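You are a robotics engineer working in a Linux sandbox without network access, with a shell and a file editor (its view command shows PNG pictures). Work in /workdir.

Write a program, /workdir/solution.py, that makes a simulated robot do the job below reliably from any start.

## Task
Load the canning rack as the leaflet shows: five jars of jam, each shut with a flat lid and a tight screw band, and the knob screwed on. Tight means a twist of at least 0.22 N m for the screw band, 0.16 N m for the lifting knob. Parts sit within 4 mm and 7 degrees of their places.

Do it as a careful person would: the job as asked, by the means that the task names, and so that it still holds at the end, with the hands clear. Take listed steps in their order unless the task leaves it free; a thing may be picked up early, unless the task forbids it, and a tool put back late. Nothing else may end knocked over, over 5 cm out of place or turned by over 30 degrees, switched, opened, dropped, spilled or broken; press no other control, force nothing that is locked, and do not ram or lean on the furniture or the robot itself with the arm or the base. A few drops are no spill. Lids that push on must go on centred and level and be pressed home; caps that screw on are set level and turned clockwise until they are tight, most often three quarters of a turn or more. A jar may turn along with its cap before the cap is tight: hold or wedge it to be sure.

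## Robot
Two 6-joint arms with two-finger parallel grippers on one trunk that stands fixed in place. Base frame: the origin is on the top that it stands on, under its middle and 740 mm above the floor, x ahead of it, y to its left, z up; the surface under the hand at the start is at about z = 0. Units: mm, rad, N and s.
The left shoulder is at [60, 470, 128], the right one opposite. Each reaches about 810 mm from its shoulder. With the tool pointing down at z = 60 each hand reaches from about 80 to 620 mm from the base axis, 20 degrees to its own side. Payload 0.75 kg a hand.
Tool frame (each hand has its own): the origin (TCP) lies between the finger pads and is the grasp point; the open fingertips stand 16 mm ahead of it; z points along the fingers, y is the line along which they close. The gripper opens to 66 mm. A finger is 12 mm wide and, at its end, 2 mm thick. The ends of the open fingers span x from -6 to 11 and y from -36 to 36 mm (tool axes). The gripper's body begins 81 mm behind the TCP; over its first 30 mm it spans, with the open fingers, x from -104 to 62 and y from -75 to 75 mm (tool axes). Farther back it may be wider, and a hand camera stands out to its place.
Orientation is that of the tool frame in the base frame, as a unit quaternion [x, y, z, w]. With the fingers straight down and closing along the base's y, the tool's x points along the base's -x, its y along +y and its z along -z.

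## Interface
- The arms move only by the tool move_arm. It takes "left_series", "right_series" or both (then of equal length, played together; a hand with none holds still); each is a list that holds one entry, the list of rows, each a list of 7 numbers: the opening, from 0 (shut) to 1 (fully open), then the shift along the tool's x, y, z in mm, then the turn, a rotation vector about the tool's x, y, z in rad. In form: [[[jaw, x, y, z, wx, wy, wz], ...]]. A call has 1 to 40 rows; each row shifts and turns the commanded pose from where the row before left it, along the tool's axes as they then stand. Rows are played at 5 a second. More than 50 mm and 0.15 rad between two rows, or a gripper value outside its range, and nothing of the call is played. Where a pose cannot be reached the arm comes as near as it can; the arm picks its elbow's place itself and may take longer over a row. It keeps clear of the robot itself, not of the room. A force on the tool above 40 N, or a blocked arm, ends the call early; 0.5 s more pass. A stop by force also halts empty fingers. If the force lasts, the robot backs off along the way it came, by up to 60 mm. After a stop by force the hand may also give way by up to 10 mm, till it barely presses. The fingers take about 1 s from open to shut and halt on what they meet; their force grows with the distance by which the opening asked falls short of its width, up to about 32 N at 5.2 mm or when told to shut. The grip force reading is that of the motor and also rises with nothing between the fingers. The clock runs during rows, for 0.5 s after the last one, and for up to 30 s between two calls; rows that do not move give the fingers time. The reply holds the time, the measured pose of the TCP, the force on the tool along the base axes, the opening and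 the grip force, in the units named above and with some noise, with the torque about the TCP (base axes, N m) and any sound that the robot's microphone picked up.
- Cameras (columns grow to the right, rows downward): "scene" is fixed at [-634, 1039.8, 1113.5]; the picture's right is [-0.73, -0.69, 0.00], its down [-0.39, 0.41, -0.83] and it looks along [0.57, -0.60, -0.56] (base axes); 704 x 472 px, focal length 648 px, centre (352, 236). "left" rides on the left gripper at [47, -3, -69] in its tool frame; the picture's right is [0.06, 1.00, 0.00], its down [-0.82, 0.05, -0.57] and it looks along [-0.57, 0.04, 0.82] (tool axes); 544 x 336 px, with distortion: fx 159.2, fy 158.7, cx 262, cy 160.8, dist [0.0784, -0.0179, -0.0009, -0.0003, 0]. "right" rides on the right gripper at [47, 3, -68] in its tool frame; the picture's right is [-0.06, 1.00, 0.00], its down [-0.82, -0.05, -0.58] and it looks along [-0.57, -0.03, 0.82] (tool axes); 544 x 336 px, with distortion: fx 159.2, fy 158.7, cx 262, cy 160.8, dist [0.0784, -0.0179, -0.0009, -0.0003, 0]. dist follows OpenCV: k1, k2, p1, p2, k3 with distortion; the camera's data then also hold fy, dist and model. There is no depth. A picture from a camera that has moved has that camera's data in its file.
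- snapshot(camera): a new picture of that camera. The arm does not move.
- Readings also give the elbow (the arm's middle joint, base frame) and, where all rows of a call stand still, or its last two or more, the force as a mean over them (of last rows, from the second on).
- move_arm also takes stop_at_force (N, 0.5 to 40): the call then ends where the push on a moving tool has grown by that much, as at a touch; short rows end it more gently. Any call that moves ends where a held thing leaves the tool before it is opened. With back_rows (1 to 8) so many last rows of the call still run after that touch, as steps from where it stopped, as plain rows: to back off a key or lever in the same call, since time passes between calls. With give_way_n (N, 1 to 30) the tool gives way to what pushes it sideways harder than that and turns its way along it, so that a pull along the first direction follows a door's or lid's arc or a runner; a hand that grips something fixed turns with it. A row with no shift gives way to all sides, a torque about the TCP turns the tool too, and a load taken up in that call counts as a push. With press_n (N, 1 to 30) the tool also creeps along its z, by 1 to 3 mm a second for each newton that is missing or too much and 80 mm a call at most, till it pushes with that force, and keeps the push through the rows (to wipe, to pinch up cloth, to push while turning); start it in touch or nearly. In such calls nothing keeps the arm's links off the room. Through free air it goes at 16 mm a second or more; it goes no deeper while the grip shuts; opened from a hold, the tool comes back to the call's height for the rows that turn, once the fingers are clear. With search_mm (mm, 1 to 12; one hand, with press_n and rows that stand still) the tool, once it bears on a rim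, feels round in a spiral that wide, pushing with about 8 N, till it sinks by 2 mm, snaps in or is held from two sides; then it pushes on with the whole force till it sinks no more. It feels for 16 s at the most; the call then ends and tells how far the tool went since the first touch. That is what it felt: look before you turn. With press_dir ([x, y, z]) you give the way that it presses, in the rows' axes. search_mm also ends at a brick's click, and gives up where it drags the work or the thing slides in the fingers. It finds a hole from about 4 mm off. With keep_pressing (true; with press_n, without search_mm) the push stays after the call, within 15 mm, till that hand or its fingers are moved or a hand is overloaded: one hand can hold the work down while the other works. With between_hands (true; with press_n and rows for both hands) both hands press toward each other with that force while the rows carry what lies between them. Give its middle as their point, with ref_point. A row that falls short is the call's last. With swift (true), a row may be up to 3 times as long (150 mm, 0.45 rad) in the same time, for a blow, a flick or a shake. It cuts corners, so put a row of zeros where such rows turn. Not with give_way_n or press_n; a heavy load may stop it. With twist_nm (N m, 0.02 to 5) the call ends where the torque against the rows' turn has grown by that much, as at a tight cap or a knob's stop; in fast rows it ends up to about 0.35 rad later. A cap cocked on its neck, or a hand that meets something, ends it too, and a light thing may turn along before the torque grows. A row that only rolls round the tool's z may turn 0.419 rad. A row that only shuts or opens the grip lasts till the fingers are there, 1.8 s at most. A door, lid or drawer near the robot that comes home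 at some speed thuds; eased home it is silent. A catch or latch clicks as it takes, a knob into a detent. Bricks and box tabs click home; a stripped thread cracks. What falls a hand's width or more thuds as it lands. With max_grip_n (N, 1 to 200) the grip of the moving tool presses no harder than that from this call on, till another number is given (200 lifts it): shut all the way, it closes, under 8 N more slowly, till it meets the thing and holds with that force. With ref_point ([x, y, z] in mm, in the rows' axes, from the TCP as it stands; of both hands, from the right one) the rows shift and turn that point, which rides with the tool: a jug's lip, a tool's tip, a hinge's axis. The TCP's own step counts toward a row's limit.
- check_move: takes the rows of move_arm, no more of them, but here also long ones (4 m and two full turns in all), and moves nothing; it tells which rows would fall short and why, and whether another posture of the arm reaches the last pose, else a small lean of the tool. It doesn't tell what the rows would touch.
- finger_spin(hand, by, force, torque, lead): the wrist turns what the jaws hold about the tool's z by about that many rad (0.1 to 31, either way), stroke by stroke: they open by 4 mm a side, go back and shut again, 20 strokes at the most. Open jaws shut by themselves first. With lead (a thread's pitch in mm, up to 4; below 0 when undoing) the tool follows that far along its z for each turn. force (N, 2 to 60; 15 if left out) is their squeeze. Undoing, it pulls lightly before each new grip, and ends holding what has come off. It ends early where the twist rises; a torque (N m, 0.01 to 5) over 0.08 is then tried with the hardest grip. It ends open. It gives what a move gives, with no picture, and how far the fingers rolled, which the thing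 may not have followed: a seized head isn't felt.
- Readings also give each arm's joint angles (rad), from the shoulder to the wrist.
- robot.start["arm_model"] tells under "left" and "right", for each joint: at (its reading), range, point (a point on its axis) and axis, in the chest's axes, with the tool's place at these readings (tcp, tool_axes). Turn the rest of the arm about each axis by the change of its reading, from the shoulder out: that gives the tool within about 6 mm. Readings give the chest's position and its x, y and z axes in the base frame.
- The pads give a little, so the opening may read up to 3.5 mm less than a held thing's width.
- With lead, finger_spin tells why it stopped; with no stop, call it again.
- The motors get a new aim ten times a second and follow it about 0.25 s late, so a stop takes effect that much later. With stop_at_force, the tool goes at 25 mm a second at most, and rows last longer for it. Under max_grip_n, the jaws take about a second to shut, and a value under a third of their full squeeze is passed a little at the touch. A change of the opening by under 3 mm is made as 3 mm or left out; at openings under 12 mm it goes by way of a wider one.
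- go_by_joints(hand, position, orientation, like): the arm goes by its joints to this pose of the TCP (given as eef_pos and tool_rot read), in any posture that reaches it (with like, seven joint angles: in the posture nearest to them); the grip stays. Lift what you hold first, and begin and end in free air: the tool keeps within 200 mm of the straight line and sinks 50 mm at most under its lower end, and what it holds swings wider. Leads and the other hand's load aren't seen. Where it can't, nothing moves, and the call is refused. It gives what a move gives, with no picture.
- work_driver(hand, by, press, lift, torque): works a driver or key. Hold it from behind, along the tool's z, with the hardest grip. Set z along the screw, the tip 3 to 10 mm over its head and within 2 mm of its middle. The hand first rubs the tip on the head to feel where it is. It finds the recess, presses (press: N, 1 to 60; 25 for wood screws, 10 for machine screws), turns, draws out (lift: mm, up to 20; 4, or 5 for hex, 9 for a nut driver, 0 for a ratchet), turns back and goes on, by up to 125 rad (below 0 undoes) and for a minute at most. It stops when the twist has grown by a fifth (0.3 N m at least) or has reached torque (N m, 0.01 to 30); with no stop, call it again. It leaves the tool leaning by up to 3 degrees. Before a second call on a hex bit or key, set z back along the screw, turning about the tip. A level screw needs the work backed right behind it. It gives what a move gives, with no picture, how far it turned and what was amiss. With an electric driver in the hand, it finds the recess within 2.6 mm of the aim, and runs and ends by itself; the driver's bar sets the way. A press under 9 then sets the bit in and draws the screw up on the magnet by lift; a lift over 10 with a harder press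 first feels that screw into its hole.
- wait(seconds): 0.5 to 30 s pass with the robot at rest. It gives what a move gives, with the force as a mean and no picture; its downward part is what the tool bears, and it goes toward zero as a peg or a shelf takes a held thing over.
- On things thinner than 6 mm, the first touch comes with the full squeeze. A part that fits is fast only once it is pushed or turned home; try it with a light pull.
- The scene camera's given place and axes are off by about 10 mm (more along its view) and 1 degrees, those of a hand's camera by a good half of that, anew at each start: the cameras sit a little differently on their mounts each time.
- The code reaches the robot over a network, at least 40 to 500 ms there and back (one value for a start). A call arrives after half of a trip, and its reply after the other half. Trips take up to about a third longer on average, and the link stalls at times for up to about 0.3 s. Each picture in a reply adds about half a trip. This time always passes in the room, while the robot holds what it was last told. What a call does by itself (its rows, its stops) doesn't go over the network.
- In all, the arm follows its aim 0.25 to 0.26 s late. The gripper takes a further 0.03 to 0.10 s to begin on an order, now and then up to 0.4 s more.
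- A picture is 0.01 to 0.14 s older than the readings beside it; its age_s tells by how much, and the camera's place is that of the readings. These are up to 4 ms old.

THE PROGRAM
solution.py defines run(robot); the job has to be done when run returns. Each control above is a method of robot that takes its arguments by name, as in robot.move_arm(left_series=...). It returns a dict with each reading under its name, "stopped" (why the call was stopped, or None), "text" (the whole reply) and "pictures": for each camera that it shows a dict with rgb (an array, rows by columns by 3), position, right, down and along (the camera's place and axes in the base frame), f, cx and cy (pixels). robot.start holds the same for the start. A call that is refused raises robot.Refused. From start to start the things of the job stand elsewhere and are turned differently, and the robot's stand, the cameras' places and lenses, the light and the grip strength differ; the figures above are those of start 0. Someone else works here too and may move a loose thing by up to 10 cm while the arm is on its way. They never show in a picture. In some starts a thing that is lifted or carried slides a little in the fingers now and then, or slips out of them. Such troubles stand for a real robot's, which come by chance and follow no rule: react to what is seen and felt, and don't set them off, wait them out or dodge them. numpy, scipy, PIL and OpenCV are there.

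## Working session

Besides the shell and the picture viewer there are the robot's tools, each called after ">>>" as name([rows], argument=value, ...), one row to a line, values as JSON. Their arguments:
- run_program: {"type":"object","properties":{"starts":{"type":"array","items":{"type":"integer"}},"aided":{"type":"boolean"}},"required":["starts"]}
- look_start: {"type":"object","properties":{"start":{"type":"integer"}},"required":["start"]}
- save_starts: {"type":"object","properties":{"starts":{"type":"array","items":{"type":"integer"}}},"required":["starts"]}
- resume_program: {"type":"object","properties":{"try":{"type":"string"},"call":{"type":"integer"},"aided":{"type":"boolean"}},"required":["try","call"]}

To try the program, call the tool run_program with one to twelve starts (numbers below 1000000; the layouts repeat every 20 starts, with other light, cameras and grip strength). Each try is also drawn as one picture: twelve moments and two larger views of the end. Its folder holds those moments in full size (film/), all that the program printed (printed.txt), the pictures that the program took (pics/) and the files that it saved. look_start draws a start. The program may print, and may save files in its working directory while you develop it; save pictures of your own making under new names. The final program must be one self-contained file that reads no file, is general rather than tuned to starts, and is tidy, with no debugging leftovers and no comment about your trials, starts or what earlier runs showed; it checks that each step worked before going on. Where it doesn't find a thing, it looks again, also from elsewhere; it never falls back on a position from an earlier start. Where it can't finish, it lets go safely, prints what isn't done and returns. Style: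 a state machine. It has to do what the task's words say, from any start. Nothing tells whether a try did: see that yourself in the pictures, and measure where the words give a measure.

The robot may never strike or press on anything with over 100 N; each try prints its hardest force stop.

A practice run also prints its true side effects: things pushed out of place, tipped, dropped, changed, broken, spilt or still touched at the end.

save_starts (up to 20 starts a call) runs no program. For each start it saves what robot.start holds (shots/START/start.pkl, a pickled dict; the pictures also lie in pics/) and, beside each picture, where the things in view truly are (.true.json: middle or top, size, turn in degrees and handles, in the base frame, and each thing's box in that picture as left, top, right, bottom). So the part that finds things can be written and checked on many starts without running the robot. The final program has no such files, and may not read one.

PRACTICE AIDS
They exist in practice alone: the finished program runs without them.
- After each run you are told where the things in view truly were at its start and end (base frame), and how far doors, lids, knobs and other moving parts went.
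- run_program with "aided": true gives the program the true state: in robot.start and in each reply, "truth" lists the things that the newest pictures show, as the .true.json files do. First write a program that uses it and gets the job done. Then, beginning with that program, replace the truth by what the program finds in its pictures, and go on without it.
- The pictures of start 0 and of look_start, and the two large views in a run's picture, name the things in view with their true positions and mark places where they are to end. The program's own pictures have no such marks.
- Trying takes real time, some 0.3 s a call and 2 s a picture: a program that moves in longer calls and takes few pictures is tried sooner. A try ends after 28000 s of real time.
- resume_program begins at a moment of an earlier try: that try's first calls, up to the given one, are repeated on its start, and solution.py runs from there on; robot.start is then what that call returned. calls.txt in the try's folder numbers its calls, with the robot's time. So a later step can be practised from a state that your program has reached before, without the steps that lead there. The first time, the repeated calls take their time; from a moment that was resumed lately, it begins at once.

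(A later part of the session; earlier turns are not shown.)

```bash
cd /workdir && cat dev/p6_job.py
```

```text
# ---------------------------------------------------------------- the job

SLOT_RADIUS, RING_TOP, POST_TOP, POST_WIDTH = 70.0, 31.0, 100.0, 11.0
THREAD_LEAD, BAND_TRAVEL = 4.0, 5.0
KNOB_LEAD, KNOB_THREAD = 1.25, 12 * np.pi  # its sinking in one turn, and the turn that takes it down the post
BAND_TWIST, KNOB_TWIST = 0.52, 0.3  # N m as read, well over what the job asks, since the readings hold friction
TIP = np.array([2.6, 0.0, 16.0])
CLEAR = 145.0
MOST_TRIES = 8
EMPTY, JARRED, LIDDED, STARTED, SEATED, TIGHT = range(6)

# Its arm; how far below its top the fingertips go; the grip in N; how far its top rests above the rim
# (or the post's tip) that takes it; the length of the fit; and how far past its rest the hand aims.
Handling = namedtuple("Handling", "side depth grip rest entry beyond")
HANDLING = {JAR: Handling("right", 30.0, 200, 0.0, 25.0, 2.0), LID: Handling("left", 4.5, 12, 2.5, 3.0, -1.5),
            BAND: Handling("left", 11.0, 200, 9.5, 9.0, 1.5), KNOB: Handling("right", 15.0, 200, 23.5, 3.0, 2.0)}
STRETCH = {"left": ((70, 20), (640, 580)), "right": ((40, -540), (640, -60))}
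OUTLOOKS = {"left": [(230, 150, 0), (370, 170, 0), (370, 330, 0), (230, 330, 0), (380, 450, 0), (240, 240, -1.5), (300, 400, 1.4)],
            "right": [(180, -250, 0), (340, -280, 0), (420, -330, 0), (260, -400, 0), (330, -180, 0), (200, -280, 1.8), (340, -380, -1.2)]}
PARK = {"left": (290, 370, 215), "right": (290, -370, 215)}
WORK_SPOT, FRONT_RING = np.array([208.0, -36.0]), -0.41
NUDGES = [(0, 0), (0, 0), (1.5, 0), (-1.5, 0), (0, 1.5), (0, -1.5)]


def holding_jar(jar, way):
    """The tool's pose that pinches a jar's body, coming in low from the side that way points to."""
    return reaching(hand_axes(way + np.pi, np.pi / 2 - 0.42), [2.6, 0, 11], [*jar[:2, 3], 44])


def turning_band(jar, way):
    """The tool's pose that pinches a jar's band, leaning away from the hand that holds the jar."""
    return reaching(hand_axes(way + 0.08, 0.47), [2.6, 0, 13], [*jar[:2, 3], 69])


class Slot:
    """A wire ring of the rack, or its post: how far it is loaded and screwed, and where each arm has seen its rim."""

    def __init__(self, place):
        self.place, self.stage, self.rims, self.turned = place, EMPTY, {}, 0.0


class Job:
    """The state machine: each state is a method that returns the next one."""

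    def __init__(self, robot):
        self.hands = {side: Hand(robot, side) for side in ("left", "right")}
        self.left, self.right = self.hands.values()
        self.slots = [Slot(SLOT_RADIUS * level(np.pi / 2 + i * 2 * np.pi / 5) + JAR.top * UP) for i in range(5)]
        self.post = Slot(POST_TOP * UP)
        self.loose = {kind: [] for kind in HANDLING}
        self.taken = {kind: [] for kind in HANDLING}
        self.mishaps = []
        self.rack = self.kind = self.slot = self.thing = None
        self.resume = self.fit_cameras
        self.tries = Counter()

    @property
    def troubles(self):
        return Trouble, self.left.robot.Refused, np.linalg.LinAlgError

    # ---- where things are

    @property
    def hand(self):
        return self.hands[HANDLING[self.kind].side]

    @property
    def seat(self):
        """The pose that the thing of the present step is to have."""
        return raised(self.rim(self.slot, self.hand), HANDLING[self.kind].rest)

    def other(self, hand):
        return self.left if hand is self.right else self.right

    def rim(self, slot, hand):
        """The pose of the rim of the slot's jar, or of the post's tip, as this hand knows it."""
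        return slot.rims.get(hand.side, slot.rims.get("right", frame(origin=apply(self.rack, slot.place))))

    def note(self, kind, view, *guesses):
        """Updates the list of loose things of a kind from a view of their side of the table and round the guesses."""
        corners = np.array([*STRETCH[HANDLING[kind].side], *(g[:2, 3] + by for g in guesses for by in (-70, 70))])
        found = [f for f in find_things(kind, view, corners.min(0), corners.max(0), *guesses) if apart(f[0], self.rack) > PLATE_RADIUS]
        for pose, quality in found:
            quality -= np.linalg.norm(view.eye - pose[:3, 3]) / 1500
            near = [t for t in self.loose[kind] if apart(t[0], pose) < 0.8 * kind.width]
            if all(quality > q for _, q in near):
                self.forget(kind, pose)
                self.loose[kind].append((pose, quality))
        return [pose for pose, _ in found]

    def glimpses(self):
        """The places near the rack where the knob may be, but hasn't been seen from close by."""
        return [pose for pose, quality in self.loose[KNOB] if quality < 1 and apart(pose, self.rack) < 280]

    def forget(self, kind, pose):
        self.loose[kind] = [t for t in self.loose[kind] if apart(t[0], pose) >= 0.8 * kind.width]

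    def see_rack(self, view):
        """The rack's pose in a view, or None. It takes more holes to bear out a move than a rack at rest."""
        best, most = None, 0.0
        for guess in [self.rack, *likely_racks(view, self.rack[:2, 3])]:
            rack, count = track_rack(view, guess, (4, 4, 1.5, 0.006, 0.006, 0.03))
            move, spots = self.rack_move(rack), len(dark_spots(view, (-65, -65), (65, 65), rack))
            score = count * np.interp(move, (5, 30), (1, 0.8))
            if score > most and count >= (max(10, 0.35 * spots) if move < 6 else max(25, 0.45 * spots)):
                best, most = rack, score
        print('    rack', round(most), None if best is None else difference(best, self.rack))  #dbg
        return best

    def rack_move(self, rack):
        """How far the rack's rings have gone if it has this pose."""
        return max(np.linalg.norm(apply(rack, s.place) - apply(self.rack, s.place)) for s in self.slots)

    def follow_rack(self, view, exact):
        """Takes over where a view shows the rack: exactly, or only if it was moved. Tells whether it shows."""
        rack = self.see_rack(view)
        if rack is None:
            return False
        rack = frame(rot(UP * heading_of(rack[:3, 0])), rack[:3, 3] * [1, 1, 0])
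        moved = self.rack_move(rack) > 6
        if moved:
            print('    RACK MOVED', difference(rack, self.rack))  #dbg
            for slot in self.slots:
                slot.rims = {side: rack @ inv(self.rack) @ rim for side, rim in slot.rims.items()}
        if moved or exact:
            self.rack = rack
        return True

    def jar_shows(self, hand, view):
        """Tells whether a view shows one of the rack's jars where it is known to be."""
        for slot in self.slots:
            if slot.stage > EMPTY:
                kind = (JAR, LID, BAND)[min(slot.stage, STARTED) - 1]
                top = raised(self.rim(slot, hand), HANDLING[kind].rest - BAND_TRAVEL * (slot.stage > STARTED))
                seen, quality = fit_thing(kind, [view], top, [1.5, 1.5, 1, 0.01, 0.01])
                if quality > 0.6 and apart(seen, top) < 3.5:
                    return True
        return False

    # ---- how the hands get there

    def obstacles(self):
        """What stands on the table: (x, y, radius, top) each."""
        things = [(self.rim(self.post, self.right), 6, 0) if self.post.stage == EMPTY else (self.rim(self.post, self.right), 16, 22)]
        things += [(self.rim(s, self.right), 33, RING_TOP - JAR.top) for s in self.slots]
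        things += [(self.rim(s, self.right), 29, 9.5 if s.stage == STARTED else 4.5) for s in self.slots if s.stage > EMPTY]
        things += [(p, kind.width / 2, 2) for kind, loose in self.loose.items() for p, _ in loose]
        things += [(p, 16, -3) for p in self.taken[LID]]  # the stands of the lids
        return np.array([(*p[:2, 3], radius, p[2, 3] + more) for p, radius, more in things])

    def carry(self, hand, pose, hover):
        """Carries what the hand holds to this far above a pose. It clears any jar unless the places of all are known."""
        known = sum(quality > 0.55 for _, quality in self.loose[JAR]) + sum(s.stage > EMPTY for s in self.slots) + (hand.kind is JAR)
        floor = MAT_TOP + (KNOB.height if known >= len(self.slots) else JAR.height + 6)
        hand.carry(hand.above(pose, pose[2, 3] + hover), self.obstacles(), floor)

    def clearance(self, pose, width, own):
        """How far the gripper at this pose keeps from all but the thing at own."""
        posts = [(0, 0, 52, 70), (0, 0, 40, 900), (*self.rack[:2, 3], PLATE_RADIUS + 3, PLATE_TOP)]
        posts += [(*hand.shoulder[:2], 100, 195) for hand in self.hands.values()]
        posts += [post for post in self.obstacles() if np.linalg.norm(post[:2] - own[:2, 3]) > 25]
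        points, posts = apply(pose, gripper_points(width)), np.array(posts)
        gaps = np.maximum(np.linalg.norm(points[:, None, :2] - posts[:, :2], axis=2) - posts[:, 2], points[:, 2:] - posts[:, 3])
        behind = max(own[0, 3] + 45, 405) + 0.4 * points[:, 2] - points[:, 0]  # the leaflet leans behind the things
        body = points[(points - pose[:3, 3]) @ pose[:3, 2] < -50]
        return min(gaps.min(), behind.min(), body[:, 2].min() - MAT_TOP)

    def best_heading(self, hand, pose_at, own, least=60.0):
        """The heading near the arm's own bearing at which the tool's pose is best reached and clear, or None; and its cost."""
        bearing, best = hand.bearing(own[:3, 3]), None
        lift = max(25.0, HANDLING[self.kind].depth + 8) * (own[:3, 2] if own[2, 2] > 0.85 else UP)
        for turn in sorted(np.arange(-3.0, 3.01, 0.2), key=abs):
            if 3 * abs(turn) >= least:
                break
            pose = pose_at(bearing + turn)
            cost = 3 * abs(turn) + 0.5 * max(0.0, np.linalg.norm(hand.wrist(raised(pose, 25))) - 562)
            cost += 10 * sum(apart(pose, p) < 15 and np.linalg.norm(difference(pose, p)[3:]) < 0.25 for p in self.mishaps)
            if cost < least and hand.posture(pose) is not None and hand.posture(shifted(pose, lift)) is not None:
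                gap = self.clearance(pose, FULL_OPENING, own)
                cost += 2 * max(0.0, 12 - gap)
                if gap > 0 and cost < least:
                    best, least = bearing + turn, cost
        return best, least

    def best_lean(self, hand, kind, *tops):
        """The lean with which the hand best takes or sets a thing at all these poses, and its heading at the first."""
        best, least = None, 100.0
        for lean in (0.0,) if kind is KNOB else sorted(np.arange(-0.56, 0.57, 0.08).round(2), key=abs):
            cost, headings = 15 * abs(lean), []
            for top in tops:
                heading, more = self.best_heading(hand, lambda a: self.grasp(kind, top, a, lean), top, least - cost)
                cost, headings = cost + more, headings + [heading]
            if None not in headings:
                best, least = (lean, headings[0]), cost
        if best is None:
            raise Trouble(f"the {hand.side} arm can't reach the {kind.name} at {np.round(tops[0][:3, 3])}")
        return best

    def free_sweep(self, hand, own, longest):
        """The first heading and the angle of the longest clockwise stroke that the upright hand can make there."""
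        headings = hand.bearing(own[:3, 3]) + np.arange(2.8, -2.81, -0.2)
        poses = [frame(hand_axes(a), own[:3, 3]) for a in headings]
        free = [hand.posture(pose) is not None and self.clearance(pose, FULL_OPENING, own) > 5 for pose in poses]
        strokes = [(i, n) for n in range(round(longest / 0.2), 4, -1) for i in sorted(range(len(free) - n), key=lambda i: abs(i + n / 2 - 14))
                   if all(free[i:i + n + 1])]
        if not strokes:
            raise Trouble(f"the {hand.side} hand has no room to turn at {np.round(own[:2, 3])}")
        return headings[strokes[0][0]], 0.2 * strokes[0][1]

    def best_hands(self, jar):
        """The hand that holds a jar and the side that it comes from, with the most room for both hands."""
        outward, options = heading_of(jar[:3, 3] - self.rack[:3, 3]), []
        for holder, sign in ((self.left, 1), (self.right, -1)):
            for way in sign * np.arange(0.4, 2.7, 0.1):
                if abs(wrap(way - outward)) > 1.0:
                    continue
                hold, turn, turner = holding_jar(jar, way), turning_band(jar, way), self.other(holder)
                back = shifted(hold, 25 * level(way))
                postures = [holder.posture(pose, -1) for pose in (hold, back, raised(back, 110))]
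                if any(q is None or q[4] > -0.2 for q in postures) or any(turner.posture(raised(turn, up)) is None for up in (0, 65)):
                    continue
                gaps = [self.clearance(pose, FULL_OPENING, jar) for pose in (hold, back, turn)]
                options.append((np.minimum(gaps, 18).min() + 0.05 * np.minimum(gaps, 25).sum() - 3 * abs(abs(way) - 1.5), holder.side, way))
        if not options or max(options)[0] < -1:
            raise Trouble("the hands have no room at a jar")
        print('    hands', max(options))  #dbg
        return self.hands[max(options)[1]], max(options)[2]

    @staticmethod
    def grasp(kind, thing, heading, lean):
        """The tool's pose that takes the thing."""
        axes = swing(UP, thing[:3, 2]) @ hand_axes(heading, lean)
        return reaching(axes, TIP * [0.3, 1, 1] if kind is KNOB else TIP, thing[:3, 3] - HANDLING[kind].depth * thing[:3, 2])

    @staticmethod
    def setting(hand, seat, heading):
        """The tool's pose that puts what it holds at the seat."""
        axes = hand_axes(heading)
        return reaching(swing(axes @ hand.held[:3, 2], seat[:3, 2]) @ axes, hand.held[:3, 3], seat[:3, 3])

    def park(self, hand):
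        pose = frame(hand_axes(0), PARK[hand.side])
        if hand.q[4] < 0:
            hand.swing_to(hand.posture(pose))
        elif apart(hand.pose, pose) > 20:
            hand.fly(pose, CLEAR)

    def withdraw(self, hand):
        """Opens the hand and takes it out, back along its fingers and then up."""
        if hand.pose[2, 3] < CLEAR - 12:
            hand.let_go()
            if hand.q[4] < 0:
                back = shifted(hand.pose, -25 * unit(hand.pose[:3, 2] * [1, 1, 0]))
                hand.move(back, raised(back, 155 - back[2, 3]))
            else:
                hand.move(shifted(hand.pose, -22 * hand.pose[:3, 2]), hand.above(hand.pose, CLEAR), step=[12, 30])

    def views_of(self, hand, top, lean, heading):
        """Views of a place in the rack: from where the hand is if that is above it, and then from several sides."""
        if apart(hand.pose, top) < 25 and hand.pose[2, 3] < top[2, 3] + 85:
            yield hand.look()
        for turn, height in ((0, 45), (0.5, 60), (-0.5, 60)):
            pose = hand.within_reach(frame(hand_axes(heading + turn, lean), top[:3, 3] + height * UP))
            if pose is not None and self.clearance(pose, FULL_OPENING, top) > 3:
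                hand.fly(pose, CLEAR)
                yield hand.look()

    def look_at(self, hand, kind, top, lean, heading, spread):
< truncated lines 270-525 >
..., step=10)
        hand.take(KNOB, knob, HANDLING[KNOB].grip)
        hand.fly(raised(self.setting(hand, seat, heading), 25), CLEAR)
        self.set_down(hand, seat, heading, 4, 2)
        self.withdraw(hand)
        self.loose[KNOB] = [(frame(origin=[*seat[:2, 3], KNOB.top]), 1.0)]
        return self.find

    def pick(self):
        """Measures the thing from close by, takes it and lifts it."""
        kind, hand, how = self.kind, self.hand, HANDLING[self.kind]
        self.forget(kind, self.thing)
        lean, heading = self.best_lean(hand, kind, self.thing, self.seat)
        for _ in range(3):
            guess = self.thing
            hand.move(hand.above(shifted(self.grasp(kind, guess, heading, lean), (how.depth + 28) * guess[:3, 2] * [1, 1, 0]), guess[2, 3] + 44))
            view = hand.look()
            self.thing, quality = fit_standing(kind, view, guess, 2.5, 0.07)
            print('    near', self.thing[:3, 3].round(1), self.thing[:3, 2], '%.2f %.2f' % (quality, face_share(kind, view, self.thing)), lean)  #dbg
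            if not is_there(kind, view, self.thing, quality):
                self.note(kind, view)
                raise Trouble(f"the {kind.name} isn't where it was seen")
            if angle(self.thing[:3, 2], UP) < 0.085:
                self.thing = upright(self.thing)
            if apart(self.thing, guess) < 4 and angle(self.thing[:3, 2], guess[:3, 2]) < 0.08:
                break
        pose, axis = self.grasp(kind, self.thing, heading, lean), self.thing[:3, 2]
        if how.depth > 15:
            hand.move(shifted(pose, (how.depth + 8) * axis), settle=0)
        hand.line_up(pose, TIP, 2.0, axis)
        hand.inch(TIP, apply(pose, TIP))
        print('    at', apply(hand.pose, TIP) - apply(pose, TIP), difference(hand.pose, pose)[3:])  #dbg
        hand.take(kind, self.thing, how.grip)
        if apart(self.thing, self.rack) > PLATE_RADIUS:
            self.taken[kind].append(self.thing)
        hand.move(shifted(pose, 15 * axis), hand.above(pose, pose[2, 3] + 38), step=[10, 20])
        hand.check_hold(hand.look())
        return self.place

    def place(self):
        """Carries the thing to its place and sets it in."""
        kind, hand, slot, how = self.kind, self.hand, self.slot, HANDLING[self.kind]
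        for _ in range(3):
            seat = self.seat
            heading = self.best_heading(hand, lambda a: self.setting(hand, seat, a), seat)[0]
            if heading is None:
                raise Trouble(f"the {kind.name}'s place can't be reached")
            if kind is KNOB:
                heading, sweep = self.free_sweep(hand, seat, 5.2)
            self.carry(hand, self.setting(hand, seat, heading), 50)
            self.resume = self.plan if kind is KNOB else self.inspect
            view = hand.look()
            hand.check_hold(view)
            if not self.follow_rack(view, hand is self.right) and not self.jar_shows(hand, view):
                raise Trouble("the rack doesn't show")
            if apart(self.seat, seat) < 8:
                break
        for nudge in NUDGES:
            left = self.set_down(hand, shifted(self.seat, [*nudge, 0]), heading, how.entry, how.beyond)
            if kind is KNOB and left < 4.0 and self.thread_takes(hand, sweep):
                slot.stage, slot.turned = STARTED, sweep
                self.withdraw(hand)
                return self.plan
            if kind is not KNOB and left < 4.0 - how.beyond:
                self.withdraw(hand)
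                return self.inspect
            hand.move(raised(hand.pose, how.entry + 18 - left), step=10)
            hand.check_hold(hand.look())
        raise Trouble(f"the {kind.name} doesn't go into its place")

    def inspect(self):
        """Checks that the thing sits in its place; one that sits badly is taken again."""
        kind, hand, slot, seat = self.kind, self.hand, self.slot, self.seat
        self.resume = self.inspect
        for view in self.views_of(hand, seat, *self.best_lean(hand, kind, seat)):
            seen, quality = fit_thing(kind, [view], seat, [2.5, 2.5, 0.5, 0.01, 0.01] if kind is LID else [2.5, 2.5, 2.5, 0.05, 0.05])
            face = face_share(kind, view, seen)
            print('    placed', seen[:3, 3].round(1), difference(seen, seat)[:5], '%.2f %.2f' % (quality, face), 'jam %.3f' % share_of(view, "jam", seat, [14, 17, 19, 21]))  #dbg
            if kind is LID:
                sits = face > 0.7 and (quality < 0.7 or apart(seen, seat) < 3.5) and share_of(view, "jam", seat, [14, 17, 19, 21]) < 0.02
            else:
                sits = face > 0.3 and quality > 0.6 and np.linalg.norm(difference(seen, seat) * [1, 1, 1, 40, 40, 0]) < 5.0
            if sits:
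                if kind is JAR:
                    slot.rims["right"] = frame(origin=[*seen[:2, 3], JAR.top])
                slot.stage += 1
                return self.plan
            self.thing, quality = fit_thing(kind, [view], seat, [6, 6, 4, 0.15, 0.15])
            print('    badly', self.thing[:3, 3].round(1), difference(self.thing, seat)[:5], '%.2f %.2f' % (quality, face_share(kind, view, self.thing)))  #dbg
            if quality > 0.7 and face_share(kind, view, self.thing) > 0.5 and np.linalg.norm(difference(self.thing, seat) * [1, 1, 1, 40, 40, 0]) > 4.5:
                return self.pick
        return self.plan

    # ---- states: screwing

    def run_down(self):
        """Turns a band down its thread until the jar turns along."""
        hand, slot = self.right, self.slot
        self.park(self.left)
        guess = raised(self.rim(slot, hand), HANDLING[BAND].rest)
        heading, sweep = self.free_sweep(hand, guess, 3.4)
        top = self.look_at(hand, BAND, guess, 0, heading, [2.5, 2.5, 2.5, 0.03, 0.03])
        if top is None:
            raise Trouble("a band doesn't show")
        print('    sweep', heading - hand.bearing(top[:3, 3]), sweep)  #dbg
        strokes = int(np.ceil(9.4 / sweep))
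        for stroke in range(strokes):
            sunk = min(BAND_TRAVEL, stroke * sweep * THREAD_LEAD / (2 * np.pi))
            hand.settle_at(frame(hand_axes(heading), [*top[:2, 3], guess[2, 3] + 8 - sunk]), within=1.5, step=12)
            hand.grip(BAND.width)
            was = hand.pose  #dbg
            turned = hand.play(hand.bear(9) + hand.roll(sweep))
            print('    stroke', turned, hand.width, '%.2f' % hand.twist, hand.pose[:3, 3] - was[:3, 3])  #dbg
            hand.let_go()
            if not turned:
                raise Trouble("the hand was stopped while it turned a band")
            if stroke < strokes - 1:
                hand.play(hand.roll(-sweep))
        hand.move(raised(hand.pose, 36), step=15)
        seen, quality = fit_thing(BAND, [hand.look()], raised(top, -BAND_TRAVEL), [2.5, 2.5, 2.5, 0.03, 0.03])
        print('    after', seen[:3, 3].round(1), difference(seen, top)[:5], '%.2f' % quality)  #dbg
        if quality > 0.6:
            change = (seen[:3, 3] - slot.rims.get("right", seen)[:3, 3]) * [1, 1, 0]
            slot.rims = {side: shifted(rim, change) for side, rim in slot.rims.items()}
        hand.rise(CLEAR)
        if quality > 0.6 and seen[2, 3] > guess[2, 3] - 0.4 * BAND_TRAVEL:
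            raise Trouble("a band didn't go down its thread")
        slot.stage = SEATED
        return self.plan

    def review(self):
        """Looks from above at what was only glimpsed where the hands will need the room."""
        hand, guess = self.right, self.glimpses()[0]
        self.forget(KNOB, guess)
        self.park(self.left)
        hand.fly(frame(hand_axes(hand.bearing(guess[:3, 3])), [*guess[:2, 3], CLEAR]), CLEAR)
        self.loose[KNOB] += [(pose, 1.0) for pose, _ in find_things(KNOB, hand.look(), guess[:2, 3] - 25, guess[:2, 3] + 25)]
        return self.plan

    def tighten(self):
        """One hand holds the jar while the other twists its band tight."""
        slot = self.slot
        holder, way = self.best_hands(self.rim(slot, self.right))
        turner = self.other(holder)
        self.park(turner)
        if holder.q[4] > 0:
            self.park(holder)
        hold = holding_jar(self.rim(slot, holder), way)
        back = shifted(hold, 25 * level(way))
        holder.jaw = turner.jaw = 1.0
        holder.swing_to(holder.posture(raised(back, 110), -1))
        holder.move(raised(back, 15))
        holder.settle_at(back, within=1.5)
        holder.look()  #dbg
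        holder.move(hold, step=10)
        print('    holder', difference(holder.pose, hold))  #dbg
        holder.grip(JAR.width)
        holder.play(holder.bear(0))
        print('    holder', holder.width, difference(holder.pose, hold))  #dbg
        guess = raised(self.rim(slot, turner), HANDLING[BAND].rest - BAND_TRAVEL)
        turner.fly(raised(turning_band(guess, way), 65), CLEAR)
        top, quality = fit_thing(BAND, [turner.look()], guess, [2.5, 2.5, 1.5, 0.02, 0.02])
        print('    band', difference(top, guess)[:5], '%.2f' % quality)  #dbg
        pose = turning_band(top if quality > 0.55 else guess, way)
        turner.move(raised(pose, 18))
        turner.settle_at(pose, within=1.5, step=8)
        turner.grip(BAND.width)
        slot.stage = TIGHT if turner.wring(BAND_TWIST, 0.025) else STARTED
        self.withdraw(turner)
        self.park(turner)
        self.withdraw(holder)
        if slot.stage != TIGHT:
            raise Trouble("a band didn't come tight")
        return self.plan

    def screw_knob(self):
        """Turns the knob down the post: quickly in a soft grip, near its seat slowly in a hard one. Then twists it tight."""
        hand, post, tight = self.right, self.post, False
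        self.park(self.left)
        heading, sweep = self.free_sweep(hand, self.seat, 5.2)
        for view in self.views_of(hand, self.seat, 0, heading):
            view.hide(self.seat, KNOB.width / 2 + 2, KNOB.height)
            if self.follow_rack(view, True):
                break
        else:
            raise Trouble("the rack doesn't show")
        middle, height = self.seat[:2, 3], self.seat[2, 3] - 6
        hand.travel(frame(hand_axes(heading), [*middle, height + 40]))
        for _ in range(10):
            sunk = KNOB_LEAD * min(post.turned, KNOB_THREAD) / (2 * np.pi)
            hand.settle_at(frame(hand_axes(heading), [*middle, height - sunk]), within=1.5, step=12)
            hand.grip(KNOB.width, 16)
            was = hand.pose  #dbg
            start, quick = hand.q[5], np.clip(KNOB_THREAD - 1.0 - post.turned, 0.05, sweep)
            free = hand.play(hand.roll(quick), twist_nm=0.13) and hand.twist < 0.13
            print('    stroke', free, hand.width, '%.2f %.2f' % (hand.twist, hand.q[5]), hand.pose[:3, 3] - was[:3, 3], hand.reply['stopped'])  #dbg
            if quick < sweep or not free:
                hand.grip(KNOB.width)
                hand.play(hand.bear(12))  # the push keeps the rack from turning along
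                rest = max(0.1, sweep - hand.roll_sign * (hand.q[5] - start))
                if not hand.play(hand.roll(rest, 0.07), twist_nm=0.1) or hand.twist > 0.13:
                    print('    slow', hand.width, '%.2f %.2f' % (hand.twist, hand.q[5]), hand.pose[:3, 3] - was[:3, 3], hand.reply['stopped'])  #dbg
                    tight = hand.wring(KNOB_TWIST, 0.014)
            post.turned += hand.roll_sign * (hand.q[5] - start)
            middle = hand.pose[:2, 3]  # the light rack goes where the fingers take it
            hand.let_go()
            if tight:
                break
            hand.play(hand.roll(hand.roll_sign * (start - hand.q[5])))
        hand.move(raised(hand.pose, 35), hand.above(hand.pose, CLEAR + 20), step=[15, 30])
        print('    knob', post.turned, tight, middle - self.seat[:2, 3])  #dbg
        if not tight or post.turned < 0.75 * KNOB_THREAD:
            raise Trouble("the knob isn't down and tight")
        post.stage = TIGHT
        return self.plan

    # ---- states: the end

    def finish(self):
        """Takes the hands clear."""
        for hand in sorted(self.hands.values(), key=lambda h: h.q[4] < 0):
            self.park(hand)
        print("Done: five jars are shut tight in the rack, and the knob is screwed on.")

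    def recover(self):
        """Gets both hands free after a step that did not work; what they hold goes back where it came from."""
        for hand in sorted(self.hands.values(), key=lambda h: h.q[4] < 0):
            hand.play(hand.still(1))
            self.mishaps.append(hand.pose)
            if hand.kind is not None and apart(self.thing, self.rack) > PLATE_RADIUS:
                self.forget(hand.kind, self.thing)
                self.loose[hand.kind].append((self.thing, 1.0))
            if hand.kind is not None and not hand.holds() and apart(hand.pose, self.thing) > 40:
                self.loose[hand.kind].append((frame(origin=[*hand.pose[:2, 3], hand.kind.top]), 1.0))
            if hand.holds():
                heading = self.best_heading(hand, lambda a: self.setting(hand, self.thing, a), self.thing)[0]
                if heading is None:
                    heading = hand.bearing(self.thing[:3, 3])
                self.carry(hand, self.setting(hand, self.thing, heading), 35)
                self.set_down(hand, self.thing, heading, 8, HANDLING[hand.kind].beyond)
            self.withdraw(hand)
            hand.jaw, hand.kind = 1.0, None
            if hand.q[4] < 0:
                self.park(self.other(hand))
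                self.park(hand)
        return self.resume

    def give_up(self):
        """Lets go, takes the hands clear and prints what isn't done."""
        for hand in sorted(self.hands.values(), key=lambda h: h.q[4] < 0):
            for step in (self.withdraw, Hand.let_go, self.park):
                try:
                    step(hand)
                except self.troubles as trouble:
                    print(f"give_up: {trouble}")
        for stage, what in ((JARRED, "jars aren't in the rack"), (LIDDED, "lids aren't on"), (STARTED, "bands aren't on"), (TIGHT, "bands aren't tight")):
            count = sum(slot.stage < stage for slot in self.slots)
            if count:
                print(f"Not done: {count} of the 5 {what}.")
        if self.post.stage < TIGHT:
            print("Not done: the knob isn't screwed tight.")

    def step(self, state):
        """Runs a state and gives the next. A state that keeps coming up with nothing gained ends the job."""
        progress = (state.__name__, self.resume.__name__ if self.slot is None else sum(s.stage for s in self.slots + [self.post]))
        self.tries[progress] += 1
        if self.tries[progress] > MOST_TRIES:
            return self.give_up
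        try:
            return state()
        except self.troubles as trouble:
            print(f"{state.__name__}: {trouble}")
            print('    TROUBLE')  #dbg
            return self.recover


def run(robot):
    job = Job(robot)
    state = job.fit_cameras
    while state is not None:
        state = job.step(state)
```

```bash
cd /workdir && sed -n 268,528p dev/p6_job.py
```

```text
    def look_at(self, hand, kind, top, lean, heading, spread):
        """Measures a thing in the rack from above; None if it doesn't show."""
        for view in self.views_of(hand, top, lean, heading):
            seen, quality = fit_thing(kind, [view], top, spread)
            print('    look', kind.name, seen[:3, 3].round(1), difference(seen, top)[:5], '%.2f %.2f' % (quality, face_share(kind, view, seen)))  #dbg
            if is_there(kind, view, seen, quality):
                return seen
            self.follow_rack(view, False)
        return None

    def set_down(self, hand, seat, heading, entry, beyond):
        """Lowers what the hand holds toward the seat; gives the height that is left."""
        foot = apply(hand.held, -hand.kind.height * UP)
        left = hand.lower(self.setting(hand, seat, heading), foot, entry, beyond)
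        if not hand.holds():
            raise Trouble(f"the {hand.kind.name} slipped out of the fingers")
        return left

    @staticmethod
    def thread_takes(hand, sweep):
        """Turns the knob onto the post and tries it with a light pull; if it comes off, the hand turns back."""
        was = hand.pose  #dbg
        hand.play(hand.bear(4) + hand.roll(sweep))
        low = hand.pose[2, 3]
        hand.play(hand.bear(-6) + hand.still(2))
        print('    thread', low - was[2, 3], hand.pose[:3, 3] - was[:3, 3], hand.twist, hand.width)  #dbg
        if not hand.holds():
            raise Trouble("the knob slipped out of the fingers")
        if hand.pose[2, 3] - low < 2.5:
            return True
        hand.play(hand.roll(-sweep))
        return False

    # ---- states: getting ready

    def fit_cameras(self):
        """Finds where each camera sits on its hand, and its colour cast."""
        for hand in (self.right, self.left):
            views = [hand.look()]
            for width in (40, 20, 55, 30):
                hand.set_jaw(width)
                views.append(hand.look())
                mount = find_mount(views[-3:], hand.nominal) if len(views) >= 3 else None
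                if mount is not None:
                    break
            hand.set_jaw(FULL_OPENING)
            if mount is None:
                raise Trouble(f"the {hand.side} camera doesn't show its fingers")
            hand.mount, hand.cast = mount, views[0].wood_cast()
        self.resume = self.fit_arms
        return self.resume

    def fit_arms(self):
        """Finds the errors of the joint readings, by looking at the rack from several sides with each hand."""
        sightings = []
        for hand in (self.left, self.right):
            self.park(self.other(hand))
            place, count = None, 0
            if sightings:
                place = (self.left.forward(sightings[-1][1])[0] @ sightings[-1][2])[:3, 3]
            for turn, back, height, lean in ((0, 130, 230, 0.15), (0.7, 70, 170, 0.3), (-0.7, 70, 170, 0.3), (0, 30, 200, 0.4),
                                             (0, 150, 150, 0), (0.4, 110, 240, 0.2), (-0.4, 110, 240, 0.2), (0, 190, 260, 0.3)):
                aim = np.array([330.0, -40, 0]) if place is None else place
                heading = hand.bearing(aim) + turn
                pose = hand.within_reach(frame(hand_axes(heading, lean), aim * [1, 1, 0] - back * level(heading) + height * UP))
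                if pose is None or np.hypot(*pose[:2, 3]) < 190 or count >= 5:
                    continue
                hand.fly(pose, CLEAR)
                view = hand.look()
                rack = search_rack(view, (120, -220), (540, 140))
                if rack is not None and track_rack(view, rack)[1] >= 70:
                    sightings.append((hand, hand.q.copy(), inv(view.tool) @ rack))
                    place, count = rack[:3, 3], count + 1
            if count < 3:
                raise Trouble(f"the {hand.side} hand doesn't see the rack")
        self.rack, agreeing = find_offsets([self.left, self.right], sightings)
        print("    offsets", np.degrees([self.left.offsets, self.right.offsets]).ravel(), len(sightings), self.rack[:3, 3])  #dbg
        if len(agreeing) < len(sightings) - 1 or min(map(agreeing.count, self.hands.values())) < 3:
            self.left.offsets, self.right.offsets = np.zeros((2, 6))
            raise Trouble("the sightings of the rack don't agree")
        self.resume = self.fetch_rack
        return self.resume

    def rack_spot(self, views):
        """The bare place on the table that lies nearest to where both arms work best."""
        bare = False
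        for view in views:
            wood, seen, points = view.plan(view.colours["wood"], (40, -260), (540, 180), 0.0, 2.0)
            bare = bare | (seen & (wood > 0.5))
        bare |= np.linalg.norm(points[..., :2] - self.rack[:2, 3], axis=2) < PLATE_RADIUS + 6
        bare = ndimage.binary_closing(np.pad(bare, 2, "edge"), iterations=2)[2:-2, 2:-2]
        room = 2.0 * ndimage.distance_transform_edt(np.pad(bare, 1))[1:-1, 1:-1]
        off = np.linalg.norm((points[..., :2] - WORK_SPOT) * [1.5, 1], axis=2)
        cost = off + 1.5 * np.maximum(114 - room, 0) + 30 * np.maximum(PLATE_RADIUS + 4 - room, 0)
        best = np.unravel_index(np.argmin(cost), cost.shape)
        print("    spot", points[best], room[best])  #dbg
        if room[best] < PLATE_RADIUS or off[best] > 70:
            raise Trouble("there is no bare place for the rack")
        return points[best]

    def fetch_rack(self):
        """Carries the empty rack by its post to where both arms reach all of it."""
        hand, views = self.right, []
        for x, y, heading in ((200, -40, 1.3), (200, -160, 0.9), (190, -100, 0)):
            hand.fly(frame(hand_axes(heading), (x, y, 250)), CLEAR)
            views.append(hand.look())
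            self.note(JAR, views[-1])
        self.follow_rack(views[-1], True)
        spot = self.rack_spot(views)
        heading = hand.bearing(self.rack[:3, 3])

        def hold(lean):
            return reaching(hand_axes(heading, lean), TIP, apply(self.rack, 62 * UP))

        lean = next((v for v in (0, 0.1, 0.2, 0.3, 0.4) if hand.posture(raised(hold(v), 35)) is not None), 0.4)
        hand.jaw = 45 / FULL_OPENING
        hand.fly(hand.above(shifted(hold(lean), -25 * level(heading)), CLEAR), CLEAR)
        before = self.rack
        if not self.follow_rack(hand.look(), True) or apart(self.rack, before) > 15:
            raise Trouble("the rack isn't where it was")
        hand.move(raised(hold(lean), 25), hold(lean), step=20)
        hand.settle_at(hold(lean), within=1.2)
        hand.grip(POST_WIDTH)
        taken = hand.pose
        turn = min((wrap(FRONT_RING - heading_of(self.rack[:3, :3] @ s.place)) for s in self.slots), key=abs)
        goal = nudged(self.rack, np.r_[spot - self.rack[:3, 3], 0, 0, turn])
        put = goal @ inv(self.rack) @ taken
        hand.settle_at(raised(taken, 22), within=4)
        hand.move(raised(put, 22), step=15)
        hand.settle_at(raised(put, 10), within=2)
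        hand.move(raised(put, -1), step=4, free=False)
        print('    down', difference(hand.pose, put), turn)  #dbg
        self.rack = hand.pose @ inv(taken) @ self.rack
        self.withdraw(hand)
        hand.move(shifted(hand.pose, -40 * level(heading) + 25 * UP))
        if not self.follow_rack(hand.look(), True) or np.linalg.norm(difference(self.rack, goal) * [1, 1, 0, 0, 0, 100]) > 12:
            raise Trouble("the rack isn't where it was to go")
        self.resume = self.plan
        return self.resume

    # ---- states: loading

    def plan(self):
        """Picks the next step, in the leaflet's order."""
        self.resume = self.plan
        stage = min(slot.stage for slot in self.slots)
        self.loose.update({kind: [] for kind in (JAR, LID, BAND)[:stage]})
        if stage == SEATED and self.glimpses():
            return self.review
        if stage == TIGHT:
            self.kind, self.slot = KNOB, self.post
            if self.post.stage > EMPTY:
                return self.finish if self.post.stage == TIGHT else self.screw_knob
        else:
            self.kind = (JAR, LID, BAND)[min(stage, LIDDED)]
            shoulder = self.hand.shoulder
            self.slot = max((s for s in self.slots if s.stage == stage), key=lambda s: np.linalg.norm(apply(self.rack, s.place) - shoulder))
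            if stage >= STARTED:
                return self.run_down if stage == STARTED else self.tighten
        self.park(self.other(self.hand))
        if self.kind is LID and "left" not in self.slot.rims:
            return self.sight_rims
        return self.find

    def sight_rims(self):
        """Measures the rims of the open jars with the hand that will shut them."""
        hand = self.left
        for slot in self.slots:
            if "left" not in slot.rims:
                guess = self.rim(slot, hand)
                seen = self.look_at(hand, JAR, guess, *self.best_lean(hand, LID, guess), [2.5, 2.5, 1.5, 0.01, 0.01])
                if seen is None:
                    raise Trouble("a jar's rim doesn't show")
                slot.rims["left"] = upright(seen)
        return self.plan

    def find(self):
        """Finds a loose thing of the kind and looks at it from above."""
        kind, hand = self.kind, self.hand
        hand.jaw = 1.0
        outlooks, tried = list(OUTLOOKS[hand.side]), []
        for _ in range(25):
            guesses = [t for t in self.loose[kind] if sum(apart(t[0], pose) < 20 for pose in tried) < 2]
            if not guesses:
                if not outlooks:
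                    break
                x, y, heading = outlooks.pop(0)
                hand.fly(frame(hand_axes(heading), (x, y, 230)), CLEAR)
                view = hand.look()
                for other in HANDLING:
                    if HANDLING[other].side == hand.side:
                        self.note(other, view)
                continue
            guess = max(guesses, key=lambda t: (t[1] >= 1, min(t[1], 0.7) - apart(t[0], self.rack) / 3000))[0]
            self.forget(kind, guess)
            tried.append(guess)
            try:
                lean, heading = self.best_lean(hand, kind, guess, self.seat)
            except Trouble:
                continue
            print('    guess', guess[:3, 3], guess[:3, 2], lean, heading)  #dbg
            for turn in (0, 0.8):
                hand.fly(hand.above(frame(hand_axes(heading + turn, lean), guess[:3, 3]), max(CLEAR, guess[2, 3] + 95)), CLEAR)
                near = [pose for pose in self.note(kind, hand.look(), guess) if apart(pose, guess) < 25]
                if near:
                    self.thing = near[0]
                    return self.examine_knob if kind is KNOB else self.pick
        raise Trouble(f"no loose {kind.name} is to be seen within reach")

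    def examine_knob(self):
        """Looks at the knob from several sides to tell which way up it rests."""
        hand, middle, views = self.right, self.thing[:3, 3] - 7 * UP, []
        self.forget(KNOB, self.thing)
        for turn in (-1.1, 1.1, 0):
            heading = hand.bearing(middle) + turn
            pose = hand.within_reach(frame(hand_axes(heading), middle - 30 * abs(turn) * level(heading) + 55 * UP))
            if pose is not None and self.clearance(pose, FULL_OPENING, self.thing) > 3:
                hand.travel(pose)
                views.append(hand.look())
        self.thing, quality = fit_knob(views, middle)
        print('    knob', self.thing[:3, 3], self.thing[:3, 2], '%.2f' % quality, len(views))  #dbg
        if quality < 0.55:
            raise Trouble("the knob isn't where it was seen")
        return self.pick if self.thing[2, 2] > 0.85 else self.stand_up

    def knob_grasps(self, knob, leans):
        """The tool's poses that take a fallen knob by its head, leaning toward its stem: (room, pose), the roomiest first."""
        hand, head, grasps = self.right, apply(knob, -7 * UP), []
        way = heading_of(knob[:3, 2]) if knob[2, 2] > -0.85 else hand.bearing(head) + np.pi / 2
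        for lean, side in product(leans, (1, -1)):
            pose = reaching(hand_axes(way + np.pi * (side > 0), side * lean), [2.6, 0, 10], head)
            postures = [hand.posture(p) for p in (pose, shifted(pose, -35 * pose[:3, 2]))]
            if all(q is not None and q[4] > 0.3 for q in postures):
                grasps.append((self.clearance(pose, FULL_OPENING, knob), pose))
        return sorted((g for g in grasps if g[0] > 0), key=lambda g: -g[0])

    def stand_up(self):
        """Turns a fallen knob a quarter turn up, on the jars' mat; where the hand has no room to lean, it lays it there first."""
        hand, knob = self.right, self.thing
        spot = np.r_[np.mean([pose[:2, 3] for pose in self.taken[JAR]], 0), MAT_TOP]
        tilt = angle(knob[:3, 2], UP)
        for leans, goal in (((0.72, 0.8, 0.9), 0 if tilt < 2.2 else LYING), ((0,), tilt)):
            seats = [resting_knob(spot, goal, way) for way in np.arange(0, 6, 0.5)]
            seat = max(seats, key=lambda s: sum(room for room, _ in self.knob_grasps(s, (0.8, 0.9))))
            for _, pose in self.knob_grasps(knob, leans):
                hand.held = inv(pose) @ knob
                heading = self.best_heading(hand, lambda a: self.setting(hand, seat, a), seat)[0]
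                if heading is not None:
                    print('    stand', goal, pose[:3, 2], seat[:3, 2], spot, heading)  #dbg
                    return self.turn_knob(pose, seat, heading)
        raise Trouble("the fallen knob can't be reached")

    def turn_knob(self, pose, seat, heading):
        hand, knob = self.right, self.thing
        back = shifted(pose, -35 * pose[:3, 2])
        hand.fly(back, CLEAR)
        hand.settle_at(pose, within=1.5, step=10)
        hand.take(KNOB, knob, HANDLING[KNOB].grip)
        hand.fly(raised(self.setting(hand, seat, heading), 25), CLEAR)
        self.set_down(hand, seat, heading, 4, 2)
```

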